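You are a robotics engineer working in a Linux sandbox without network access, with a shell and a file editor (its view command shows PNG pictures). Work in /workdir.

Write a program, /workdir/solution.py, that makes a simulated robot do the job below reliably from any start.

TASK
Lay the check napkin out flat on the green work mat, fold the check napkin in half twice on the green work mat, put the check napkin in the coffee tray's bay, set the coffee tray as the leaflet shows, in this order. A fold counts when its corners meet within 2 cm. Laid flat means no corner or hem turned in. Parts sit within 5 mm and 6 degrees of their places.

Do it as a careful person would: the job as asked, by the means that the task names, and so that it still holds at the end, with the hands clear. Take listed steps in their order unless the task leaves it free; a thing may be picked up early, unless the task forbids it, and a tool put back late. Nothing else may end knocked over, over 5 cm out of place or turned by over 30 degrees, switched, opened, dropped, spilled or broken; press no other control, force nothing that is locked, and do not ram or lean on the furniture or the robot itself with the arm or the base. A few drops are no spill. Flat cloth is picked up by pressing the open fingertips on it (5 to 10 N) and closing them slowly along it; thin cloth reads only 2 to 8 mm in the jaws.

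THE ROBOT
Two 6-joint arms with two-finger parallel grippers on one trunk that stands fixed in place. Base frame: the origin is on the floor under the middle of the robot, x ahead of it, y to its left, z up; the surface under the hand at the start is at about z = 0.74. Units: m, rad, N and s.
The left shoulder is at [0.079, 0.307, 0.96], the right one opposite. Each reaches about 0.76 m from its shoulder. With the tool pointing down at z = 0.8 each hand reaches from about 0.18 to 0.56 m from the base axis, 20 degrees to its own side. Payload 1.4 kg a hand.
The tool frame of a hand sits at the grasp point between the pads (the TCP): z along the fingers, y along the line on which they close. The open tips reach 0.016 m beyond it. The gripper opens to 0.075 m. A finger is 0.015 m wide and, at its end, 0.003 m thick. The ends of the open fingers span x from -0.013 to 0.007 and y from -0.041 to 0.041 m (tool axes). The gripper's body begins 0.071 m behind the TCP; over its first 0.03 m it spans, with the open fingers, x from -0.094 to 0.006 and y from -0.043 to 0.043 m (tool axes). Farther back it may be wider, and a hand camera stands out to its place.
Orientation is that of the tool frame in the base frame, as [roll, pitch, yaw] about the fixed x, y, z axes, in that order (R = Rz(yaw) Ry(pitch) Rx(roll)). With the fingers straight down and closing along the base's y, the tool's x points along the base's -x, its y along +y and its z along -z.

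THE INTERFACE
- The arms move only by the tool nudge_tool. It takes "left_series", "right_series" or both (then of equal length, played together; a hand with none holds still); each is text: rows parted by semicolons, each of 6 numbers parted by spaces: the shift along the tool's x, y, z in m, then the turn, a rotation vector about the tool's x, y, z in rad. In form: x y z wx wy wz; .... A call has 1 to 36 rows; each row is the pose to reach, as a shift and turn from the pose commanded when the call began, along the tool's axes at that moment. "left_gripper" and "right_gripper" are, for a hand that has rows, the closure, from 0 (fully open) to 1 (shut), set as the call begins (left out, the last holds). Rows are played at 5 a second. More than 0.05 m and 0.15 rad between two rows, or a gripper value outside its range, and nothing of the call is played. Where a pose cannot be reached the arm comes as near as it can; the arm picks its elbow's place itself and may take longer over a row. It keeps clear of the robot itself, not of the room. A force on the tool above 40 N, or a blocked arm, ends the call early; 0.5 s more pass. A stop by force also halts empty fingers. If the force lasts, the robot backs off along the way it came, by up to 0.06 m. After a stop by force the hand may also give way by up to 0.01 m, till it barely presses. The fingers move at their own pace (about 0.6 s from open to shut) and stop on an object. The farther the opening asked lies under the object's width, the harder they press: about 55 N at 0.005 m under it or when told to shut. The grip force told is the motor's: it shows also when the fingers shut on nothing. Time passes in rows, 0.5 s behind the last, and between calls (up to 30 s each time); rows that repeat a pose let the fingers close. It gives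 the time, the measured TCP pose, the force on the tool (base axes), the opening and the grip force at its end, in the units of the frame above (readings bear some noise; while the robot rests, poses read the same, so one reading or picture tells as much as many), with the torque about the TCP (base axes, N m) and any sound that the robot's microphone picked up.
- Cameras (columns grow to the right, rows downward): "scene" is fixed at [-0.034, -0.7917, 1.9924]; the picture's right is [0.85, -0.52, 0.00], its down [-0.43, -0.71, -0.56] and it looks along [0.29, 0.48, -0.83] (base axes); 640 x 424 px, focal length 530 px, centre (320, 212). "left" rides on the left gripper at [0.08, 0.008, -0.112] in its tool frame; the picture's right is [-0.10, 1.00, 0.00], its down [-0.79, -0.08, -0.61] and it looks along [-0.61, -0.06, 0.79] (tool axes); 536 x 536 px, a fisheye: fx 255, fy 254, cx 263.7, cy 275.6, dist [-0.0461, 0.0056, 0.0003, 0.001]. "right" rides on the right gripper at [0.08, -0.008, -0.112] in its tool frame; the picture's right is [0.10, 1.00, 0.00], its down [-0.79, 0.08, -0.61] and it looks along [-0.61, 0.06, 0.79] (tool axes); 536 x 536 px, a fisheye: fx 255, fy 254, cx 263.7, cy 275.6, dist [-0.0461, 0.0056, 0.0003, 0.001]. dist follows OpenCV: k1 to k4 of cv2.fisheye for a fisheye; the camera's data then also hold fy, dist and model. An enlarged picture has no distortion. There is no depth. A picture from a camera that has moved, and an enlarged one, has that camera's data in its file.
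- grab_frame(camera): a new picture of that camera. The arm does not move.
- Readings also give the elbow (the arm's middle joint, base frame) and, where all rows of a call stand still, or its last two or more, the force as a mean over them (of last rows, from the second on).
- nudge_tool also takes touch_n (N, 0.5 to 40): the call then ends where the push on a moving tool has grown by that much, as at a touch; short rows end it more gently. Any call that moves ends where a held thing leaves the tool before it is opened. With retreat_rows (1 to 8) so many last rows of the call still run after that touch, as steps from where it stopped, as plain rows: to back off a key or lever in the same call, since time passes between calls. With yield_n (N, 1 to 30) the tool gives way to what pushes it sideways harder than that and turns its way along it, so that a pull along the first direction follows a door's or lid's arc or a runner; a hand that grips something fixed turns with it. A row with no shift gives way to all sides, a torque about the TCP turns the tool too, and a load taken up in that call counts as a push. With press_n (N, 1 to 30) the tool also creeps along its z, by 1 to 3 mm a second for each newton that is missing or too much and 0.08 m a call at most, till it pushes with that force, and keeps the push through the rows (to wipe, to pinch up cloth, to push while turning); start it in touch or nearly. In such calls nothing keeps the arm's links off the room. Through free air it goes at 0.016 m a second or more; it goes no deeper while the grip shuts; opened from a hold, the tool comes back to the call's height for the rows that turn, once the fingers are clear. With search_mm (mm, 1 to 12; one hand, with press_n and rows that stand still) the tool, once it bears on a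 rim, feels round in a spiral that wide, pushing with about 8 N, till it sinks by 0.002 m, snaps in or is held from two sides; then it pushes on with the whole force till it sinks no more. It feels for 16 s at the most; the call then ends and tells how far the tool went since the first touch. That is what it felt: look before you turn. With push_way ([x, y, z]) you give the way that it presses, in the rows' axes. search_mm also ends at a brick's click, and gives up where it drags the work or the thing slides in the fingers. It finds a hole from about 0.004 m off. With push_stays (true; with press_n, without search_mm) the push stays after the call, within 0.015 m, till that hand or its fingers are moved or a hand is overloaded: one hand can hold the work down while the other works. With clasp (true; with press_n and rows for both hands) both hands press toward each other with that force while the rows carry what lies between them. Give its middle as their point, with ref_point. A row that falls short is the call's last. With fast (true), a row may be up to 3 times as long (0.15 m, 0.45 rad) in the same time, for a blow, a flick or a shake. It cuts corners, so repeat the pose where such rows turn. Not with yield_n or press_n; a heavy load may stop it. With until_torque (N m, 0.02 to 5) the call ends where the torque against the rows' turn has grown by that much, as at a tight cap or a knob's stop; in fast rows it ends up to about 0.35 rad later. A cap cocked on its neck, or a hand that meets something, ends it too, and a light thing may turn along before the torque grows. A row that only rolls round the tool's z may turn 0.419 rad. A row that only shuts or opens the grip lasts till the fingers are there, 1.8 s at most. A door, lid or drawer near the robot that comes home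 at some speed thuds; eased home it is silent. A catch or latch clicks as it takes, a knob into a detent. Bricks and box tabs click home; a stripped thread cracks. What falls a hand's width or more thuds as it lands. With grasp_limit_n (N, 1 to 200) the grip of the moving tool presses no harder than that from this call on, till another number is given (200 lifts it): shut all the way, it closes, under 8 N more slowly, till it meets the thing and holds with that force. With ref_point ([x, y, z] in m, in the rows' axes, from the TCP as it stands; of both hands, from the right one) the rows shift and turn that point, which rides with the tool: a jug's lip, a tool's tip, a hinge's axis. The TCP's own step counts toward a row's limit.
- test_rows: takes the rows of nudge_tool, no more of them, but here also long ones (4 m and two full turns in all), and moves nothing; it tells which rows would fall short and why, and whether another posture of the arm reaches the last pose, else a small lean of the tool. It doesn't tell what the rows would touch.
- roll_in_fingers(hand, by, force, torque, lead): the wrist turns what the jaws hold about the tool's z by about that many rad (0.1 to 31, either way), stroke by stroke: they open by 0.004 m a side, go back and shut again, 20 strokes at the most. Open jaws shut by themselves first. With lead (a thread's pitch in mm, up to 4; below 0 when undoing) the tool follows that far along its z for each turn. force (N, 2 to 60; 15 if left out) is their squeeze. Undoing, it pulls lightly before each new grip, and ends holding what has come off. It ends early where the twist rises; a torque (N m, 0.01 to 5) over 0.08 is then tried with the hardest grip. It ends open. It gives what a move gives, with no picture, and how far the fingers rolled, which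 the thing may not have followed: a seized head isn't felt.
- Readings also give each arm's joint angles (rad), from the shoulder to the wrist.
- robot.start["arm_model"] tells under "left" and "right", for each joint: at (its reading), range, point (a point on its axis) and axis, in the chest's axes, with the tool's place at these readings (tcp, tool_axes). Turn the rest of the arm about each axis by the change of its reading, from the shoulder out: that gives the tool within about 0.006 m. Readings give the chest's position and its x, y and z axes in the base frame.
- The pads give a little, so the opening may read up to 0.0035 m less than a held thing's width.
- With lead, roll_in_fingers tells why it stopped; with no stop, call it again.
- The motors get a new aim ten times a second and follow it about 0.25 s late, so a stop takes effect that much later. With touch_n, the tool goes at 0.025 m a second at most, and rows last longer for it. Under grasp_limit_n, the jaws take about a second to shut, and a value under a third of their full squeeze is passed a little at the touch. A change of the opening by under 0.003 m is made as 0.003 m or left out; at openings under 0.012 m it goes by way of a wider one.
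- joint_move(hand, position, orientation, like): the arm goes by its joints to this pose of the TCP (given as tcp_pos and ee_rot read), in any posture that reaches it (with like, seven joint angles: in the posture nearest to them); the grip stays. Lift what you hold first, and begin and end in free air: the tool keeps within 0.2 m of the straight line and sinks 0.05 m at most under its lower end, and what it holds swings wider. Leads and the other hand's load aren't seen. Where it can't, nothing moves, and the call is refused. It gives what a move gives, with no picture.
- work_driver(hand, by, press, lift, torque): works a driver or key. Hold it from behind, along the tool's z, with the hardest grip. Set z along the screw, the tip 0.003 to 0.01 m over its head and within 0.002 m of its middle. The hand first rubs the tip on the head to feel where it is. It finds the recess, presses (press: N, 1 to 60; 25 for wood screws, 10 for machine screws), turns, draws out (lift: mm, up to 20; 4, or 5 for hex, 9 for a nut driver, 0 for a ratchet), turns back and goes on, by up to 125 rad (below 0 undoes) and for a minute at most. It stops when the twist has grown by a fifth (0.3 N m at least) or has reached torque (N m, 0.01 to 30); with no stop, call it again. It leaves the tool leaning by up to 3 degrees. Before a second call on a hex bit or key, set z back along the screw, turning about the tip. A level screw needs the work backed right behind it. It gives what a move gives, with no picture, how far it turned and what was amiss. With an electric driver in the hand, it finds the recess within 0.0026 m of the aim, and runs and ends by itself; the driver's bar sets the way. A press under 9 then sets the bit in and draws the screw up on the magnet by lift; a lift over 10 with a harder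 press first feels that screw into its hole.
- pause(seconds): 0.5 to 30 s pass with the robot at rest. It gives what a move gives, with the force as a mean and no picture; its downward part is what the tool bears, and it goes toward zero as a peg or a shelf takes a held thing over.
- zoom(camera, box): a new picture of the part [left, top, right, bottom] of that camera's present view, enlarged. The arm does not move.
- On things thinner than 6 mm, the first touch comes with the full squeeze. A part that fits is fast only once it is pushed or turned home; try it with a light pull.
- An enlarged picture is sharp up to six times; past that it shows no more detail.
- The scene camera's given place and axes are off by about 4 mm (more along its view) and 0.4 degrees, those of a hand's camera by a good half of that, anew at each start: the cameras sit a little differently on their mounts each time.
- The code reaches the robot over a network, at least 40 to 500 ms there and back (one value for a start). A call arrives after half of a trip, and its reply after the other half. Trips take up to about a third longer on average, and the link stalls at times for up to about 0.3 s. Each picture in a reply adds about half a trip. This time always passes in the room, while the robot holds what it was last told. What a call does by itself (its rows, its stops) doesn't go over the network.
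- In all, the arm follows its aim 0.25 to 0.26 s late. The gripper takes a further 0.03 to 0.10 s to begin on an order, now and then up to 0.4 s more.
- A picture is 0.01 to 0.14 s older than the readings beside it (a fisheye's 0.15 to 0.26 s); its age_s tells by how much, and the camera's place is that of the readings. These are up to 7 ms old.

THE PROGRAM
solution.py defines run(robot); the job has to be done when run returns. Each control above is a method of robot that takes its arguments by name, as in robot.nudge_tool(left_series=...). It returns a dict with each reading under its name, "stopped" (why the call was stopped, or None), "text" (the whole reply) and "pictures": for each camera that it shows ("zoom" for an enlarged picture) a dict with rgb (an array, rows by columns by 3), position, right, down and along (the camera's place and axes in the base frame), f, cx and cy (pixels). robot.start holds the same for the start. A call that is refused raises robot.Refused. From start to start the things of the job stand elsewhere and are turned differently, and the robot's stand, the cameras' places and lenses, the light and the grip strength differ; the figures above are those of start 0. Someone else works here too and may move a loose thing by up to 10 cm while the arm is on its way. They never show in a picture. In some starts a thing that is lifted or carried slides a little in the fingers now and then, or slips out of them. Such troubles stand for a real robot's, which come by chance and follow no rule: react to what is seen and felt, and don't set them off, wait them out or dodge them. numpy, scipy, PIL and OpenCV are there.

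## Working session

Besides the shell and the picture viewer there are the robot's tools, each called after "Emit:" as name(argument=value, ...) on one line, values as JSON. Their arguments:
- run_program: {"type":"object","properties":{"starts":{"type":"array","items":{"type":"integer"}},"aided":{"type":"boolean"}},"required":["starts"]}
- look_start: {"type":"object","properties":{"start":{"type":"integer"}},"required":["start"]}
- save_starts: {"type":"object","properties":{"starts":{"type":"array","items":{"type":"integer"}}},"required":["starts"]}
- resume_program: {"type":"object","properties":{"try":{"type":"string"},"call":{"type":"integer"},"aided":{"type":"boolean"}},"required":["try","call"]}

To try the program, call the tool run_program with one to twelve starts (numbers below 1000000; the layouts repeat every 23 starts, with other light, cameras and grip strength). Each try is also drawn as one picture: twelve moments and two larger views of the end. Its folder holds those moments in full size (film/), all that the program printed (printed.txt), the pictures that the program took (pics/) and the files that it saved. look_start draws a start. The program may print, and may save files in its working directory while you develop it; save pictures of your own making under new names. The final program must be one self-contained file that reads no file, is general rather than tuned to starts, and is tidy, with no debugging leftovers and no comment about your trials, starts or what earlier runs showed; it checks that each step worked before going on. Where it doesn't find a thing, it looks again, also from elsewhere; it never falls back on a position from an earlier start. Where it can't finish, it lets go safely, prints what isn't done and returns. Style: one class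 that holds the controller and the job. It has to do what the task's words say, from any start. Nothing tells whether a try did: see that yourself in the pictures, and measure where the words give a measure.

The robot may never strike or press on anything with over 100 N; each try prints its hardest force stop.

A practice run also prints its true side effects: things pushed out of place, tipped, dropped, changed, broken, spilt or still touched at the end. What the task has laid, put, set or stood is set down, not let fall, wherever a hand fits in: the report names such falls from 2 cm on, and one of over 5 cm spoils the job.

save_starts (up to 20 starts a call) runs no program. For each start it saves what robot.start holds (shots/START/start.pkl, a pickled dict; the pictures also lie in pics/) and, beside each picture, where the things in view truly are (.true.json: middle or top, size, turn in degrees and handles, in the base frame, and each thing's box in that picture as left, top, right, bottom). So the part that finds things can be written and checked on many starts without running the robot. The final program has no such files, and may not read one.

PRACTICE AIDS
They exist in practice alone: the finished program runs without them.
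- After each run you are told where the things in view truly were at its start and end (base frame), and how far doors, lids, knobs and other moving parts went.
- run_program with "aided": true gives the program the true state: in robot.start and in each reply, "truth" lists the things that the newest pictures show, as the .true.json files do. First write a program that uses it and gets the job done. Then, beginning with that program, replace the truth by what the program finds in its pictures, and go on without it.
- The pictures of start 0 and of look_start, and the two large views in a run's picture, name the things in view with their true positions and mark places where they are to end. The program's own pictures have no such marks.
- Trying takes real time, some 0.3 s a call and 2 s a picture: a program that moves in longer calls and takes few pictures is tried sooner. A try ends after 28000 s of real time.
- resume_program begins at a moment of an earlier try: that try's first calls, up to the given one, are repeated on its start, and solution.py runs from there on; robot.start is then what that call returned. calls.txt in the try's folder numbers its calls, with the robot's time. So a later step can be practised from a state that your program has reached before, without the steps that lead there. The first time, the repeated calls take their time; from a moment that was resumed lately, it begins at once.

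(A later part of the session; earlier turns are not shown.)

```bash
cd /workdir; cat src/e_parts.py src/m_parts.py
```

```text
# ---------------------------------------------------------------- finding the crockery

def height_of(kind):
    return max(PARTS[kind]["profile"][-1][0], KNOB)


def radius_of(kind):
    return PARTS[kind]["profile"][1][1]


def shades(view):
    """The brightness and both tints of each pixel, as logarithms."""
    rgb = cv2.GaussianBlur(view["rgb"].astype(np.float32), (0, 0), 0.8)
    return np.dstack([np.log(rgb.mean(-1) + 8), *tints(rgb)])


def values_at(image, pixels):
    """As sample, for rows of pixels; not a number outside the picture."""
    return cv2.remap(image, pixels.astype(np.float32), None, cv2.INTER_LINEAR, borderValue=(np.nan,) * 4)


def covered(view, parts, margin=0.002):
    """Which pixels parts, given as (kind, foot), may cover."""
    mask = np.zeros(view["rgb"].shape[:2], np.uint8)
    for kind, foot in parts:
        ring = at_height((radius_of(kind) + margin) * way(np.arange(0, 360, 15)), 0.0)
        tops = ring + PARTS[kind]["profile"][-1][0] * UP, 0.35 * ring + height_of(kind) * UP
        pixels = project(view, foot + np.vstack([ring, *tops]))
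        pixels = pixels[(np.abs(pixels) < 2000).all(1)]
        if len(pixels) > 2:
            cv2.fillConvexPoly(mask, cv2.convexHull(np.rint(pixels).astype(np.int32)), 1)
    return mask > 0


def part_edges(kind, eye, feet):
    """For rows of places, points on a part's outline as seen from the eye, and the way outward at
    each. The last ones lie on the rim of its mouth."""
    part = PARTS[kind]
    (low, foot), (high, body), (top, lip) = (part["profile"][i] for i in (0, 1, -1))
    side = np.degrees(np.arccos(np.minimum(body / length(eye[:2] - feet[:, :2]), 1)))[:, None]
    arc, rise = np.linspace(-1, 1, 15), np.linspace(0.1, 0.9, 2 + int(high / 0.01))
    pieces = [(side * arc, foot, low), (180 + (180 - side) * arc, lip, top)]
    pieces += [(sign * side + 0 * rise, foot + rise * (body - foot), low + rise * (high - low)) for sign in (-1, 1)]
    if part["mouth"]:
        pieces.append((0 * side + np.arange(MOUTH_POINTS) * 360 / MOUTH_POINTS, part["mouth"], top))
    angle, radius, height = (np.hstack([np.broadcast_to(piece[i], piece[0].shape) for piece in pieces])
                             for i in range(3))
    outward = at_height(way(angle + heading_of(eye - feet)[:, None]), 0.0)
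    return feet[:, None] + radius[..., None] * outward + height[..., None] * UP, outward


def across_edges(view, image, kind, feet, step):
    """The image's values a step inside and outside of a part's edges; not a number where hidden."""
    points, outward = part_edges(kind, view["position"], feet)
    hidden = np.where(unhidden(view, points), 0, np.nan)[..., None]
    return [hidden + np.atleast_3d(values_at(image, project(view, points + sign * step * outward)))
            for sign in (-1, 1)]


def against_white(view, crockery):
    """The view's shades, less those of the white crockery tray."""
    image = shades(view)
    floor = at_height(placed(crockery, grid((0, 0), CROCKERY_HALF - 0.015, 0.005)), CROCKERY_FLOOR)
    values = values_at(image, project(view, floor))[unhidden(view, floor)]
    values = values[values[:, 0] >= np.nanmedian(values[:, 0])] if len(values) > 50 else image.reshape(-1, 3)
    return image - np.nanmedian(values, 0)


def ramp(values, *knots):
    """Rises from zero to one between the first two knots, and falls again between two more."""
    return np.interp(values, knots, [0, 1, 1, 0][:len(knots)])


def has_colour(kind, values):
    light, red, blue = np.moveaxis(values, -1, 0)
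    if kind == "beaker":
        return ramp(blue - red, 0.1, 0.3) * ramp(blue, 0.03, 0.15)
    if kind == "tumbler":
        return ramp(light, -0.95, -0.75) * ramp(red, -0.33, -0.24, 0.02, 0.06) * ramp(blue, -0.25, -0.15, 0.1, 0.18)
    if kind == "pourer":
        return ramp(light, -1.5, -1.2) * ramp(-np.hypot(red, blue), -0.2, -0.1)
    return ramp(-blue, 0.15, 0.35) * ramp(red, -0.12, -0.04, 0.45, 0.6)


def likeness(view, image, kind, feet):
    """How well a picture bears out a part at each of these places; at most one."""
    inner, outer = across_edges(view, image, kind, feet, 0.0025 if kind == "pourer" else 0.0035)
    rim = inner.shape[1] - MOUTH_POINTS * bool(PARTS[kind]["mouth"])
    light, red, _ = np.moveaxis(inner - outer, -1, 0)
    colour = has_colour(kind, inner)
    if kind == "pourer":        # white on white, it is told by its dark mouth
        mouth = np.nan_to_num(colour * np.tanh(-light / 0.12), nan=0.3)[:, rim:].reshape(len(feet), 4, -1).mean(2)
        body = np.nan_to_num(colour * ramp(inner[..., 0], -0.7, -0.4), nan=0.8)[:, :rim].mean(1)
        return body * np.sort(mouth)[:, :2].mean(1)
    if kind == "tumbler":       # glass makes white greener and the mat lighter
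        on_white = (outer[..., 0] > -0.55) & (outer[..., 1] > -0.1)
        marks = colour * np.where(on_white, np.tanh(-(red + 0.15 * light) / 0.03),
                                  np.tanh(light / 0.12) * (inner[..., 1] < -0.04))
    else:
        marks = colour - has_colour(kind, outer)
    return np.nan_to_num(marks[:, :rim], nan=0.3).mean(1)


def find_parts(views, crockery, kinds, places, allowed, others=()):
    """Score, kind and foot of the best matches for these kinds of parts on a grid of places, where
    that is allowed. The views must agree; others are known to stand there."""
    images = [against_white(view, crockery) for view in views]
    feet = at_height(places, np.where(within(crockery, CROCKERY_HALF, places), CROCKERY_FLOOR, TABLE))
    found, known = [], list(others)
    for kind in filter(kinds.count, PARTS):
        masked = [np.where(covered(view, known)[..., None], np.nan, image) for view, image in zip(views, images)]
        middles = feet + 0.6 * PARTS[kind]["profile"][-1][0] * UP
        hints = np.array([np.where(unhidden(view, middles), has_colour(kind, values_at(image, project(view, middles))), np.nan)
                          for view, image in zip(views, masked)])
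        trials = allowed & (hints > 0.3).any(0)
        if not trials.any():
            continue
        scores = np.zeros((len(views), *trials.shape), np.float32)
        scores[:, trials] = [likeness(view, image, kind, feet[trials]) for view, image in zip(views, masked)]
        score = 0.1 * scores.mean(0) + 0.9 * np.mean([cv2.dilate(each, np.ones((3, 3))) for each in scores], 0)
        for _ in range(kinds.count(kind)):
            for _, foot in known:
                score[length(places - foot[:2]) < 0.04] = -1
            known.append((kind, feet.reshape(-1, 3)[score.argmax()]))
            found.append((score.max(), *known[-1]))
    return found


def refine_part(view, kind, foot, masked):
    """The place near a foot at which a part's outline lies on the strongest edges, outside a mask."""
    image = np.where(masked[..., None], np.nan, shades(view))
    for cell, half, step in ((0.001, 0.007, 0.001), (0.0004, 0.0016, 0.0007)):
        feet = at_height(grid(foot, half, cell).reshape(-1, 2), foot[2])
        inner, outer = across_edges(view, image, kind, feet, step)
        contrast = np.sqrt(length((inner - outer) * [1, 2, 2]))
        foot = feet[np.nan_to_num(contrast, nan=np.nanmean(contrast)).sum(1).argmax()]
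    return foot


def hole_edges(view, tray):
    """Which pixels lie on the edges of the cork's holes."""
    mask = np.zeros(view["rgb"].shape[:2], np.uint8)
    for (*middle, radius), z in product(HOLES.values(), (BAY_FLOOR, CORK_TOP)):
        pixels = project(view, at_height(placed(tray, middle + radius * way(np.arange(0, 360, 10))), z))
        if np.abs(pixels).max() < 2000:
            cv2.polylines(mask, [np.rint(pixels).astype(np.int32)], True, 1, 2)
    return mask > 0


def seat_of(tray, kind, hole):
    """Where a part's foot belongs."""
    return at_height(placed(tray, HOLES[hole]), BAY_FLOOR + (height_of("pot") - PLUG) * (kind == "lid"))


def gripping(kind, foot, heading, lean):
    """The pose in which the pads lie on both sides of a part's axis."""
    axes, grip = pointing(heading, lean), PARTS[kind]["grip"]
    return foot + grip * UP + axes @ [0.003, 0, min(0.014, height_of(kind) - grip + 0.002)], axes


def hand_balls(opening):
    """As BULK, but with the fingers' plates in detail."""
    plates = [[x, side * (opening / 2 + 0.003), -back, 0.004] for side in (-1, 1)
              for back in (0.003, 0.015, 0.03, 0.045, 0.06)
              for x in np.linspace(0.003, -0.009 - 0.93 * back, 2 + int(back / 0.012))]
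    return np.vstack([BULK[1:], plates, [[x, 0, -0.13, 0.033] for x in (0.02, 0.05, 0.08)]])


def room_among(parts, points, radii):
    """For rows of balls, how far they stay from parts."""
    gaps = [np.ones(points.shape[:-1])]
    for kind, foot in parts:
        beyond = [length(points[..., :2] - foot[:2]) - radius_of(kind), points[..., 2] - foot[2] - height_of(kind)]
        gaps.append(np.hypot(*np.maximum(beyond, 0)))
    return (np.min(gaps, 0) - radii).min(-1)

    # ------------------------------------------------------------ setting the crockery

    def set_parts(self, tray=None):
        """Kind and foot of the parts that stand in the coffee tray."""
        return [(kind, seat_of(self.tray if tray is None else tray, kind, hole)) for kind, hole in SETTING[:self.done]]

    def room_for_hand(self, poses, opening, parts):
        """How far the left hand stays from parts, the trunk and the leaflet, in each of these poses."""
        tips, axes = map(np.array, zip(*poses))
        balls = hand_balls(opening)
        points = tips[:, None] + balls[:, :3] @ axes.transpose(0, 2, 1)
        leaflet = 0.19 + 0.2 * (points[..., 2] - TABLE) - unplaced(self.crockery, points)[..., 0]
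        walls = (np.minimum(points[..., 0] - TRUNK + 0.015, leaflet) - balls[:, 3]).min(1)
        return np.minimum(walls, room_among(parts, points, balls[:, 3]))

    def plan_grip(self, kind, foot, seat, others):
        """The lean in which to handle a part, and the headings in which to take and to set it."""
        arm, width = self.arms["left"], PARTS[kind]["width"]
        leans, turns = np.arange(0, 46, 5), np.arange(-100, 101, 10)
        merits, headings = [], []
        for place, opening in ((foot, width + TAKE_GAP), (seat, width + SET_GAP)):
            headings.append(heading_of(place[:2] - self.shoulder("left")) + turns)
            poses = [gripping(kind, place, heading, lean) for lean in leans for heading in headings[-1]]
            tips, axes = map(np.array, zip(*poses))
            reached = inverse(arm, tips - 0.01 * UP, axes)[1] & inverse(arm, at_height(tips, TABLE + 0.155), axes)[1]
            room = self.room_for_hand(poses, opening, [part for part in others if length(part[1][:2] - place[:2]) > 0.01])
            merit = np.where(reached & (room > 0.001), np.log(np.clip(room, 0.001, 0.014)), -np.inf)
            merits.append(merit.reshape(len(leans), -1) - 0.003 * np.abs(turns))
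        total = merits[0].max(1) + merits[1].max(1) - 0.012 * leans
        best = total.argmax()
        if np.isinf(total[best]):
            raise Trouble(f"the hand can't get at the {kind}")
        self.pr("PLAN", kind, leans[best], [(round(h[m[best].argmax()]), turns[m[best].argmax()], round(1000 * np.exp(m[best].max() + 0.003 * abs(turns[m[best].argmax()])))) for h, m in zip(headings, merits)])
        return leans[best], *(heading[merit[best].argmax()] for heading, merit in zip(headings, merits))

    def take_part(self, kind, foot, heading, lean, others):
        """Look closely at a part and grip it. Gives the way from the fingertips to its foot, in
        the tool's axes."""
        hand, width = "left", PARTS[kind]["width"]
        tip, axes = gripping(kind, foot, heading, lean)
        self.travel({hand: (at_height(tip, TABLE + 0.105), axes)}, opening={hand: JAW}, hold=1)
        view = self.look(hand)
        foot = self.closer(view, kind, foot, others)
        tip, axes = gripping(kind, foot, heading, lean)
        self.move({hand: [(at_height(tip, TABLE + 0.1), axes), (tip, axes)]}, pace=0.02, opening={hand: width + TAKE_GAP})
        self.settle([hand], within=0.0015)
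        self.jaws({hand: 0}, grasp_limit_n=GRIP_FORCE)
        self.pr("GRIP", kind, self.width(hand))
        if abs(self.width(hand) - width + 0.001) > 0.005:
            raise Trouble(f"the {kind} isn't in the jaws")
        tip, axes = self.pose(hand)
        self.goal[hand] = tip, axes
        return (foot - tip) @ axes * [1, 0, 1]

    def closer(self, view, kind, foot, others):
        places = grid(foot, 0.02, 0.002).reshape(-1, 2)
        found = find_parts(view, self.crockery, [kind], places, others)
        if not found or found[0][0] < 0.3:
            raise Trouble(f"the {kind} has moved")
        return refine_part(view, kind, found[0][2], others)

    def carry_part(self, kind, offset, seat, heading, others):
        """Carry the part in the jaws over its seat, as low as the others allow."""
        hand = "left"
        tip, axes = self.goal[hand]
        foot = tip + axes @ offset
        shares = np.linspace(0, 1, 25)
        turned = about_z(shares * wrap(heading - heading_of(axes[:, 1]) + 90)) @ axes
        ring = at_height(radius_of(kind) * way(np.arange(0, 360, 20)), 0.0)
        for z in np.arange(max(seat[2], BAY_FLOOR) + 0.027, TABLE + 0.11, 0.005):
            feet = at_height(foot + shares[:, None] * (seat - foot), z)
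            poses = list(zip(feet - turned @ offset, turned))
            room = np.minimum(room_among(others, feet[:, None] + ring, 0), self.room_for_hand(poses, self.width(hand), others))
            if room.min() > min(0.013, room[0], room[-1]) - 0.001 and room.min() > 0.009:
                break
        self.pr("CARRY", kind, round(z - TABLE, 3), room.min().round(3))
        self.move({hand: poses[0]}, pace=0.015)
        self.move({hand: poses[3::3]}, pace=0.03, hold=1)

    def sight_seat(self, kind, hole, offset, resting_at=None):
        """Where the left hand's camera sees the seat of the part in the jaws, and the way from the
        fingertips to the part's foot; that is measured anew if the foot rests at a known height."""
        view = self.look("left")
        tip, axes = view["hand"]
        parts = self.set_parts() + [(kind, tip + axes @ offset)]
        change, _, share, miss = fit_cork(view, self.tray, tip, np.array([0.012, 0.012, 0.03, 0.008, 0.008, 0.004]), parts)
        if share < 0.4 or miss > 0.5:
            raise Trouble("the coffee tray has moved")
        seat, turn = seat_of(self.tray, kind, hole), rotation(change[:3])
        seen = tip + (seat - change[3:] - tip) @ turn
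        self.pr("SEAT", kind, "share %.2f miss %.2f" % (share, miss), (1000 * (seen - seat)).round(1), np.degrees(change[:3]).round(1))
        if resting_at:
            foot = at_height(tip + change[3:] + turn @ axes @ offset, resting_at)
            foot = refine_part(shifted(view, change, tip), kind, foot, upto=0.03)
            self.pr("REST", (1000 * (foot - seat)).round(1), (1000 * ((foot - tip - change[3:]) @ turn @ axes - offset)).round(1))
            offset = (foot - tip - change[3:]) @ turn @ axes
        return seen, offset

    def seat_part(self, kind, hole, offset):
        """Lower the part in the jaws into its seat. Where it comes to bear on the rim, see by how
        much it is off and try again."""
        hand, depth = "left", PLUG if kind == "lid" else CORK_TOP - BAY_FLOOR
        axes = self.goal[hand][1]
        seat, offset = self.sight_seat(kind, hole, offset)

        def miss():
            tip, now = self.pose(hand)
            return tip + now @ offset - seat

        for _ in range(5):
            self.move({hand: (seat + (depth + 0.007) * UP - axes @ offset, axes)}, pace=0.015)
            self.settle([hand], within=0.0015, tries=2)
            self.move({hand: (seat + (depth + 0.002) * UP - axes @ offset, axes)})
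            self.settle([hand], within=0.0008, tries=3)
            self.note("over", kind, miss())
            self.move({hand: (seat - 0.002 * UP - axes @ offset, axes)}, pace=0.004)
            self.note("down", kind, miss())
            if miss()[2] < 0.45 * depth:
                return
            seat, offset = self.sight_seat(kind, hole, offset, seat_of(self.tray, kind, hole)[2] + depth)
            self.move({hand: self.raised(hand, self.pose(hand)[0][2] + 0.008)})
        raise Trouble(f"the {kind} doesn't go into its place")

    def set_part(self):
        """Do the leaflet's next step."""
        hand, (kind, hole) = "left", SETTING[self.done]
        loose = self.survey_parts()
        foot = min((foot for found, foot in loose if found == kind), key=lambda foot: foot[1])
        others = [part for part in loose if part[1] is not foot] + self.set_parts()
        seat = seat_of(self.tray, kind, hole)
        lean, take, put = self.plan_grip(kind, foot, seat, others)
        offset = self.take_part(kind, foot, take, lean, others)
        self.carry_part(kind, offset, seat, put, others)
        self.seat_part(kind, hole, offset)
        self.jaws({hand: PARTS[kind]["width"] + SET_GAP})
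        self.move({hand: self.raised(hand)}, pace=0.025, hold=1)
        self.done += 1
        self.look(hand)
        self.note("set", kind, np.zeros(3))
```

```bash
cd /workdir; cat src/k_motion.py
```

```text
class Trouble(Exception):
    """A step did not work."""


class CoffeeJob:
    """Controls the two arms and does the job."""

    def __init__(self, robot):
        self.robot = robot
        self.reply = robot.start
        self.arms = {hand: self.make_arm(hand) for hand in HANDS}
        self.mounts = {hand: self.mount(hand, robot.start["pictures"][hand]) for hand in HANDS}
        self.goal = {}
        self.sightings = []     # of the cork insert; the calibration rests on them
        self.trays = []         # each pose in which the coffee tray was seen, the present one last
        self.tray_moved = True
        self.mat_edge = None
        self.crockery = None
        self.tried = []         # where the napkin was last taken hold of
        self.done = 0           # how many of the leaflet's steps
        for hand in HANDS:
            self.take_reading_as_goal(hand)

    # ------------------------------------------------------------ moving

    def make_arm(self, hand):
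        model, chest = self.reply["arm_model"][hand], np.array(self.reply["chest position"])
        limits = np.array(model["range"])[JOINTS]
        arm = {"at": np.array(model["at"])[JOINTS], "axis": unit(np.array(model["axis"])[JOINTS]),
               "point": np.array(model["point"])[JOINTS] + chest, "tcp": model["tcp"] + chest,
               "axes": Rotation.from_matrix(np.transpose(model["tool_axes"])).as_matrix(),
               "low": limits[:, 0] + [0.1, 0.1, 0.45, 0.1, 0.1, 0.06],
               "high": limits[:, 1] - [0.1, 0.1, 0.1, 0.07, 0.1, 0.06], "error": np.zeros(12)}
        return {**arm, "home": inverse(arm, [0.35, 0.3 * SIDE[hand], 0.9], pointing(0))[0]}

    def shoulder(self, hand):
        return self.arms[hand]["point"][0, :2]

    def reading(self, hand):
        """Joint angles, TCP and tool axes as the motors tell them."""
        return (np.array(self.reply[f"{hand}_joint angles"])[JOINTS],
                np.array(self.reply[f"{hand}_tcp_pos"]),
                Rotation.from_euler("xyz", self.reply[f"{hand}_ee_rot"]).as_matrix())

    def corrected(self, hand, reading, error):
        joints, tcp, axes = reading
        model_tcp, model_axes = forward(self.arms[hand], joints[None])[:2]
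        tip, true_axes, _ = true_pose(self.arms[hand], joints[None], error)
        return tip[0] + tcp - model_tcp[0], true_axes[0] @ model_axes[0].T @ axes

    def pose(self, hand):
        return self.corrected(hand, self.reading(hand), self.arms[hand]["error"])

    def width(self, hand):
        return self.reply[f"{hand}_grip_width"]

    def take_reading_as_goal(self, hand):
        joints, tcp, axes = self.reading(hand)
        self.arms[hand].update(joints=joints, sent=joints, aim=(tcp, axes), lag=np.zeros(6))
        self.goal[hand] = self.pose(hand)

    def move(self, paths, pace=0.045, hold=0, opening=None, push=None, **options):
        """Lead hands through poses, in step with each other. Paths maps a hand to one pose or to
        a list; opening maps a hand to its jaws' width; push to a force that it ends with."""
        paths = {h: path if isinstance(path, list) else [path] for h, path in paths.items()}
        rows = {hand: [self.goal[hand]] for hand in paths}
        for targets in zip(*paths.values()):
            legs = [(rows[hand][-1], target) for hand, target in zip(paths, targets)]
            turns = [rotation_vector(start[1].T @ end[1]) for start, end in legs]
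            count = int(np.ceil(max(1, *(length(end[0] - start[0]) / pace for start, end in legs),
                                    *(length(turn) / 0.13 for turn in turns))))
            for hand, (start, end), turn in zip(paths, legs, turns):
                rows[hand] += [(start[0] + share * (end[0] - start[0]), start[1] @ rotation(share * turn))
                               for share in np.arange(1, count + 1) / count]
        plans = {hand: leaning_inverse(self.arms[hand], *map(np.array, zip(*rows[hand][1:])))
                 for hand in paths}
        if not all(reached.all() for _, reached in plans.values()):
            raise Trouble("a pose is out of reach")
        series = {}
        for hand, (joints, _) in plans.items():
            arm, series[hand] = self.arms[hand], []
            for row in joints:
                arm["lag"] = np.clip(arm["lag"] + row - arm["joints"], -FRICTION_LAG, FRICTION_LAG)
                arm["joints"] = row
                series[hand].append(row + arm["lag"])
            if push and hand in push:
                jacobian = true_pose(arm, joints[-1:], arm["error"])[2][0]
                bend = jacobian[:, :3] @ push[hand] / STIFFNESS
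                series[hand][-1] = series[hand][-1] + (len(joints) == 1) * bend
                series[hand] += [series[hand][-1] + share * bend for share in (0.5, 1.0) if len(joints) > 1]
            self.goal[hand] = rows[hand][-1]
        count = max(map(len, series.values())) + hold
        self.play({hand: joints + joints[-1:] * (count - len(joints))
                   for hand, joints in series.items()}, opening, **options)

    def play(self, series, opening=None, slips=False, **options):
        """Send rows of joint angles as tool poses, within the limits of a row and of a call."""
        knots = {h: np.array([self.arms[h]["sent"], *rows]) for h, rows in series.items()}
        needs = []
        for hand, joints in knots.items():
            tcp, axes = forward(self.arms[hand], joints)[:2]
            needs += [length(np.diff(tcp, axis=0)) / 0.047,
                      length(rotation_vector(axes[:-1].transpose(0, 2, 1) @ axes[1:])) / 0.142]
        counts = np.maximum(np.ceil(np.max(needs, 0)), 1).astype(int)
        fine = {hand: np.vstack([np.linspace(a, b, n + 1)[1:] for a, b, n in zip(q, q[1:], counts)])
                for hand, q in knots.items()}
        for hand, width in (opening or {}).items():
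            options[f"{hand}_gripper"] = float(np.clip(1 - width / JAW, 0, 1))
        for first in range(0, counts.sum(), 36):
            for hand, joints in fine.items():
                arm, joints = self.arms[hand], joints[first:first + 36]
                tcp, axes = forward(arm, joints)[:2]
                start, frame = arm["aim"]
                rows = np.c_[(tcp - start) @ frame, rotation_vector(frame.T @ axes)]
                options[f"{hand}_series"] = ";".join(" ".join(f"{v:.6f}" for v in row) for row in rows)
                arm.update(sent=joints[-1], aim=(tcp[-1], axes[-1]))
            self.reply = self.robot.nudge_tool(**options)
            if self.reply["stopped"] or (counts.sum() > 1 and any("out of reach" in key for key in self.reply)):
                for hand in series:
                    self.take_reading_as_goal(hand)
                if slips and "left the tool" in (self.reply["stopped"] or ""):
                    self.pr("SLIP")
                    return self.play({hand: [joints[-1]] for hand, joints in fine.items()})
                raise Trouble(self.reply["stopped"] or "an arm fell short")

    def jaws(self, opening, rows=1, **options):
        self.play({hand: [self.arms[hand]["sent"]] * rows for hand in opening}, opening, **options)

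    def settle(self, hands, within=0.002, tries=3):
        """Work against the joints' friction till the fingertips stand over their goals."""
        for _ in range(tries):
            series = {}
            for hand in hands:
                arm, (tip, axes) = self.arms[hand], self.pose(hand)
                want, want_axes, jacobian = (x[0] for x in true_pose(arm, arm["joints"][None], arm["error"]))
                if length((want - tip) * [1, 1, 0.4]) > within:
                    miss = np.linalg.solve(jacobian.T, np.r_[want - tip, rotation_vector(want_axes @ axes.T)])
                    trail = (arm["sent"] - arm["joints"] + miss) * np.sign(miss)
                    lag = np.sign(miss) * np.clip(trail, 0.7 * FRICTION_LAG, 3 * FRICTION_LAG)
                    arm["lag"] = np.where(np.abs(miss) > 0.002, lag, arm["sent"] - arm["joints"])
                    series[hand] = [arm["joints"] + arm["lag"]]
            if not series:
                return
            self.play(series)

    def raised(self, hand, z=CLEAR):
        tip, axes = self.goal[hand]
        return at_height(tip, max(tip[2], z)), axes

    def travel(self, targets, height=CLEAR, **options):
        """Go up, across and down to poses."""
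        self.move({hand: [self.raised(hand, height), (at_height(tip, max(tip[2], height)), axes), (tip, axes)]
                   for hand, (tip, axes) in targets.items()}, **options)

    def parked(self, hand):
        return at_height(self.shoulder(hand) + 0.24 * way(35 * SIDE[hand]), 0.97), pointing(20 * SIDE[hand], 10)

    def stance(self, hand, place, headings, heights=(TABLE, CLEAR), lean_cost=0.7, most_lean=45):
        """The cheapest (heading, lean) in which the hand reaches a place at these heights, or None.
        Headings holds (heading, cost) pairs."""
        bearing = heading_of(place[:2] - self.shoulder(hand))
        options = sorted((cost + lean_cost * lean + 0.1 * abs(wrap(heading - bearing)), wrap(heading), lean)
                         for heading, cost in headings if abs(wrap(heading - bearing)) < 108
                         for lean in range(0, most_lean + 1, 5))
        if not options:
            return None
        axes = np.array([pointing(heading, lean) for _, heading, lean in options])
        good = (place[0] + axes[:, 0] @ BULK[:, :3].T - BULK[:, 3]).min(1) > TRUNK
        axes = axes @ rotation([0, 0.09, 0])        # pressing bends the wrist
        for z in heights:
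            good &= inverse(self.arms[hand], np.tile(at_height(place, z), (len(axes), 1)), axes)[1]
        return options[good.argmax()][1:] if good.any() else None

    def room(self, poses, spare=0.0):
        """How far the arms in these poses stay from the crockery and, less a spare, from each other."""
        balls = []
        for hand, (tip, axes) in poses.items():
            joints = leaning_inverse(self.arms[hand], tip[None], axes[None])[0]
            tip, axes, _ = true_pose(self.arms[hand], joints, self.arms[hand]["error"])
            elbow, wrist = forward(self.arms[hand], joints)[2][0, 2:4]
            balls.append(np.r_[np.c_[tip + BULK[:, :3] @ axes[0].T, BULK[:, 3]],
                               np.c_[np.linspace(elbow, wrist, 6), np.full(6, 0.045)]])
        every = np.vstack(balls)
        beyond = np.c_[np.abs(unplaced(self.crockery, every)) - CROCKERY_HALF + 0.02, every[:, 2] - TABLE - 0.082]
        gaps = [length(np.maximum(beyond, 0)) - every[:, 3]]
        gaps += [length(a[:, None, :3] - b[:, :3]) - a[:, None, 3] - b[:, 3] - spare for a, b in permutations(balls, 2)]
        return min(gap.min() for gap in gaps)

    def attempt(self, action, *arguments, **options):
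        """Whether an action goes through."""
        try:
            action(*arguments, **options)
        except (Trouble, self.robot.Refused) as trouble:
            self.pr("ATTEMPT", trouble)
            return False
        return True

    def withdraw(self):
        """Take the hands to their parking poses. A call that ended early has left the motors'
        aim unknown, so each is given its pose outright."""
        for hand in HANDS + HANDS[:1]:
            self.attempt(self.travel, {hand: self.parked(hand)})
        for hand, arm in self.arms.items():
            tcp, axes = arm["aim"]
            self.attempt(lambda: setattr(self, "reply", self.robot.joint_move(
                hand=hand, position=list(tcp), orientation=list(Rotation.from_matrix(axes).as_euler("xyz")),
                like=list(np.insert(arm["sent"], 2, 0)))))
            self.pr("SYNC", hand, self.reply["text"][:150].replace("\n", " "), 1000 * (self.pose(hand)[0] - self.goal[hand][0]))

    # ------------------------------------------------------------ looking

    def look(self, camera):
        """A new view, taken at rest; a hand camera's place is corrected by the calibration."""
        for _ in range(4):
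            picture = self.robot.grab_frame(camera=camera)["pictures"][camera]
            view = {**picture, "camera": camera,
                    "axes": np.array([picture[axis] for axis in ("right", "down", "along")])}
            if camera == "scene":
                return view
            view.update(reading=self.reading(camera), opening=self.width(camera), mount=self.mount(camera, picture))
            if length(view["mount"][0] - self.mounts[camera][0]) < 0.001:
                break
            self.reply = self.robot.pause(seconds=0.5)
        return self.calibrated(view)

    def mount(self, hand, picture):
        """Where a hand's camera sits, from the fingertips and in the tool's axes."""
        _, tcp, axes = self.reading(hand)
        return ((picture["position"] - tcp) @ axes - [0, 0, TIP],
                np.array([picture[axis] for axis in ("right", "down", "along")]) @ axes)

    def calibrated(self, view):
        hand = view["camera"]
        if hand == "scene":
            return view
        error = self.arms[hand]["error"]
        tip, axes = self.corrected(hand, view["reading"], error)
        return {**view, "hand": (tip, axes), "position": tip + axes @ (view["mount"][0] + error[9:]),
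                "axes": view["mount"][1] @ axes.T}

    def viewpoint(self, hand, place, z=1.03, back=0.10, turn=0.0):
        """A pose from which the hand's camera sees a place clear of the fingers."""
        offset = place[:2] - self.shoulder(hand)
        reach = np.clip(length(offset) - back, 0.2, 0.42)
        lean = 20 + 60 * max(0, length(offset) - back - reach)
        return (at_height(self.shoulder(hand) + reach * unit(offset), z),
                pointing(heading_of(offset) + turn, min(lean, 45)))

    @property
    def tray(self):
        return self.trays[-1]

    def cork_middle(self):
        return placed(self.tray, [np.mean(CORK_SPAN[:2]), 0])

    def sight_tray(self, view, guess=None):
        """Find the cork insert in a view and add that to the calibration. Gives the coffee tray's
        pose as found and the view with its camera fitted to that pose, or None."""
        camera = view["camera"]
        if guess is None and self.trays:
            guess = self.tray
        if guess is None:
            area = (0.65, -0.2), (0.2, 0.35), np.arange(-48, 49, 4)
        else:
            area = placed(guess, [np.mean(CORK_SPAN[:2]), 0]), (0.13, 0.13), guess[2] + np.arange(-32, 33, 4)
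        known = camera == "scene" or any(s["camera"] == camera for s in self.sightings)
        trials = [view] if known else [shifted(view, np.r_[np.radians(tilt) * view["axes"][0], 0, 0, 0],
                                               view["hand"][0]) for tilt in (-8, -4, 0, 4, 8)]
        (score, tray), trial = max(((search_cork(t, *area), t) for t in trials), key=lambda r: r[0][0])
        if score < 0.33:
            return None
        if camera == "scene":
            pivot, frame = at_height(tray, CORK_TOP), np.eye(3)
            leeway, noise = [0.002, 0.002, 0.1, 0.03, 0.03, 0.001], [1, 1, 0.008, 0.01, 0.01, 1]
        else:
            frame = trial["axes"].T @ view["mount"][1]
            pivot = trial["position"] - frame @ view["mount"][0]
            leeway, noise = [0.03 if known else 0.1] * 2 + [0.1, 0.03, 0.03, 0.015], [0.006] * 3 + [0.0012] * 3
        change, covariance, share, miss = fit_cork(trial, tray, pivot, np.array(leeway), self.set_parts(tray))
        if share < 0.9 - score or share < 0.35 or miss > 0.42:
            return None
        if not self.trays or (known and (length(tray[:2] - self.tray[:2]) > 0.035
                                         or abs(tray[2] - self.tray[2]) > 8)):
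            self.tray_moved = True
        if self.tray_moved:
            self.trays.append(tray)
            self.tray_moved = False
        back = about_z(tray[2]).T
        self.sightings.append({
            "camera": camera, "reading": view.get("reading", (pivot, frame)), "tray": len(self.trays) - 1,
            "place": back @ (pivot + change[3:] - at_height(tray, 0.0)),
            "axes": back @ rotation(change[:3]) @ frame,
            "weight": np.linalg.cholesky(np.linalg.inv(4 * covariance + np.diag(np.square(noise)))).T})
        self.calibrate()
        return tray, shifted(trial, change, pivot)

    def calibrate(self):
        """Fit both arms' errors and the coffee tray's poses to the sightings."""
        def misses(state):
            errors, out = dict(zip(HANDS, state[:24].reshape(2, 12))), []
            for arm, error in zip(self.arms.values(), errors.values()):
                at_home = np.diff(forward(arm, arm["home"] + [0 * error[:6], error[:6]])[0], axis=0)[0]
                out.append((error + np.r_[np.zeros(6), at_home, 0, 0, 0]) / ARM_SPREAD)
            for seen in self.sightings:
                tray, camera = state[24:].reshape(-1, 3)[seen["tray"]], seen["camera"]
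                place, axes = seen["reading"][-2:]
                if camera != "scene":
                    place, axes = self.corrected(camera, seen["reading"], errors[camera])
                    place = place + axes @ errors[camera][9:]
                turn = about_z(tray[2])
                out.append(seen["weight"] @ np.r_[rotation_vector(turn @ seen["axes"] @ axes.T),
                                                  turn @ seen["place"] + at_height(tray, 0.0) - place])
            return np.concatenate(out)

        start = np.concatenate([self.arms[hand]["error"] for hand in HANDS] + self.trays)
        scale = np.r_[ARM_SPREAD, ARM_SPREAD, [0.01, 0.01, 2] * len(self.trays)]
        state = least_squares(misses, start, loss="soft_l1", f_scale=2, x_scale=scale, max_nfev=6).x
        self.trays = list(state[24:].reshape(-1, 3))
        for hand, error in zip(HANDS, state[:24].reshape(2, 12)):
            self.arms[hand]["error"] = error

    def survey(self):
        """Find the coffee tray, the mat and the crockery tray, and calibrate both hands."""
        self.travel({hand: self.parked(hand) for hand in HANDS}, opening=dict.fromkeys(HANDS, JAW))
        views = [self.look("scene")]
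        self.sight_tray(views[0])
        for hand, other in (("right", "left"), ("left", "right")):
            for attempt, (z, back, turn) in enumerate(((1.03, 0.14, 15), (0.98, 0.06, -15), (1.06, 0.18, 0),
                                                       (0.98, 0.02, 0), (1.06, 0.24, -25))):
                place = self.cork_middle() if self.trays else np.array([0.65, -0.4 + 0.1 * attempt])
                self.travel({hand: self.viewpoint(hand, place, z, back, turn), other: self.parked(other)}, hold=1)
                views.append(self.look(hand))
                self.sight_tray(views[-1])
                if sum(seen["camera"] == hand for seen in self.sightings) == 2:
                    break
            else:
                raise Trouble(f"the {hand} hand's camera doesn't find the coffee tray")
        for place in ((0.42, 0.25), (0.42, 0.45), (0.5, 0.1)):
            self.travel({"left": self.viewpoint("left", np.array(place))}, hold=1)
            views.append(self.look("left"))
            self.mat_edge, self.crockery, score = survey_mat([self.calibrated(view) for view in views], self.tray)
            self.pr('MAT',self.mat_edge,self.crockery,score)
            if score > 0.5:
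                return
        raise Trouble("the crockery tray isn't found")

    # ------------------------------------------------------------ sliding the coffee tray

    def find_tray(self, hand, guess=None):
        for z, back, turn in ((0.96, 0.12, 0), (1.04, 0.16, 20), (1.04, 0.08, -20)):
            cork = placed(self.tray if guess is None else guess, [np.mean(CORK_SPAN[:2]), 0])
            self.travel({hand: self.viewpoint(hand, cork, z, back, turn)}, hold=1)
            if self.sight_tray(self.look(hand), guess) or self.sight_tray(self.look("scene"), guess):
                return
        raise Trouble("the coffee tray isn't found")

    def rim_grip(self, poses):
        """A place on the bay's rim and the tool's axes, both in the tray's frame, by which the
        right hand can lead the tray through these poses."""
        grips = [((x, side * RIM[1]), 0) for x in (-0.06, -0.11, -0.16) for side in (-1, 1)]
        grips.insert(0 if abs(poses[0][2] - poses[-1][2]) > 45 else len(grips), ((-RIM[0], 0.0), -90))
        for lean in (0, 10, 20, 30):
            for place, turn in grips:
                tips = [at_height(placed(pose, place), z) for pose in poses for z in (TABLE + 0.008, CLEAR)]
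                axes = [pointing(pose[2] + turn, lean) for pose in poses for _ in range(2)]
                if min(tip[0] for tip in tips) > 0.2 and inverse(self.arms["right"], tips, axes)[1].all():
                    return np.array(place), pointing(turn, lean)
        raise Trouble("the coffee tray's rim is out of reach")

    def route_to(self, target):
        """Poses of the coffee tray on a way that keeps it clear of what stands farther back. It
        makes a quarter turn on the right, about the end of its bay."""
        if abs(target[2] - self.tray[2]) > 45:
            stops = [[max(target, self.tray, key=lambda pose: pose[2])[0], -0.31, 90]]
        else:
            nearer = min(self.tray[0], target[0])
            stops = [[nearer, *self.tray[1:]], [nearer, *target[1:]]]
        ends = [np.r_[placed(np.array(pose), [-RIM[0], 0]), pose[2]] for pose in (self.tray, *stops, target)]
        steps = np.vstack([np.linspace(a, b, 7)[1:] for a, b in zip(ends, ends[1:])
                           if length((b - a) * [1, 1, 0.002]) > 0.005])
        return [np.r_[placed(end, [RIM[0], 0]), end[2]] for end in steps]

    def slide_tray(self, target, within=0.02):
        """Slide the coffee tray over the table by its rim to a pose."""
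        hand = "right"
        for _ in range(5):
            if length(self.tray[:2] - target[:2]) < within and abs(self.tray[2] - target[2]) < 8:
                return
            route = self.route_to(target)
            place, axes = self.rim_grip([self.tray] + route)

            def on_rim(pose, z=TABLE + 0.0095):
                return at_height(placed(pose, place), z), about_z(pose[2]) @ axes

            self.travel({hand: on_rim(self.tray, TABLE + 0.07), "left": self.parked("left")},
                        opening={hand: 0.036}, hold=1)
            planned = self.tray
            self.sight_tray(self.look(hand))
            if length(self.tray[:2] - planned[:2]) > 0.02:
                continue
            self.move({hand: [on_rim(self.tray, TABLE + 0.04), on_rim(self.tray)]}, pace=0.02)
            self.settle([hand], within=0.003, tries=2)
            self.jaws({hand: 0}, grasp_limit_n=200)
            if 0.003 < self.width(hand) < 0.012:
                self.move({hand: [on_rim(pose) for pose in route]}, pace=0.025)
                guess = target
            else:
                guess = self.tray
            self.jaws({hand: 0.03})
            self.tray_moved = True
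            self.find_tray(hand, guess)
        raise Trouble("the coffee tray doesn't go where it should")
```

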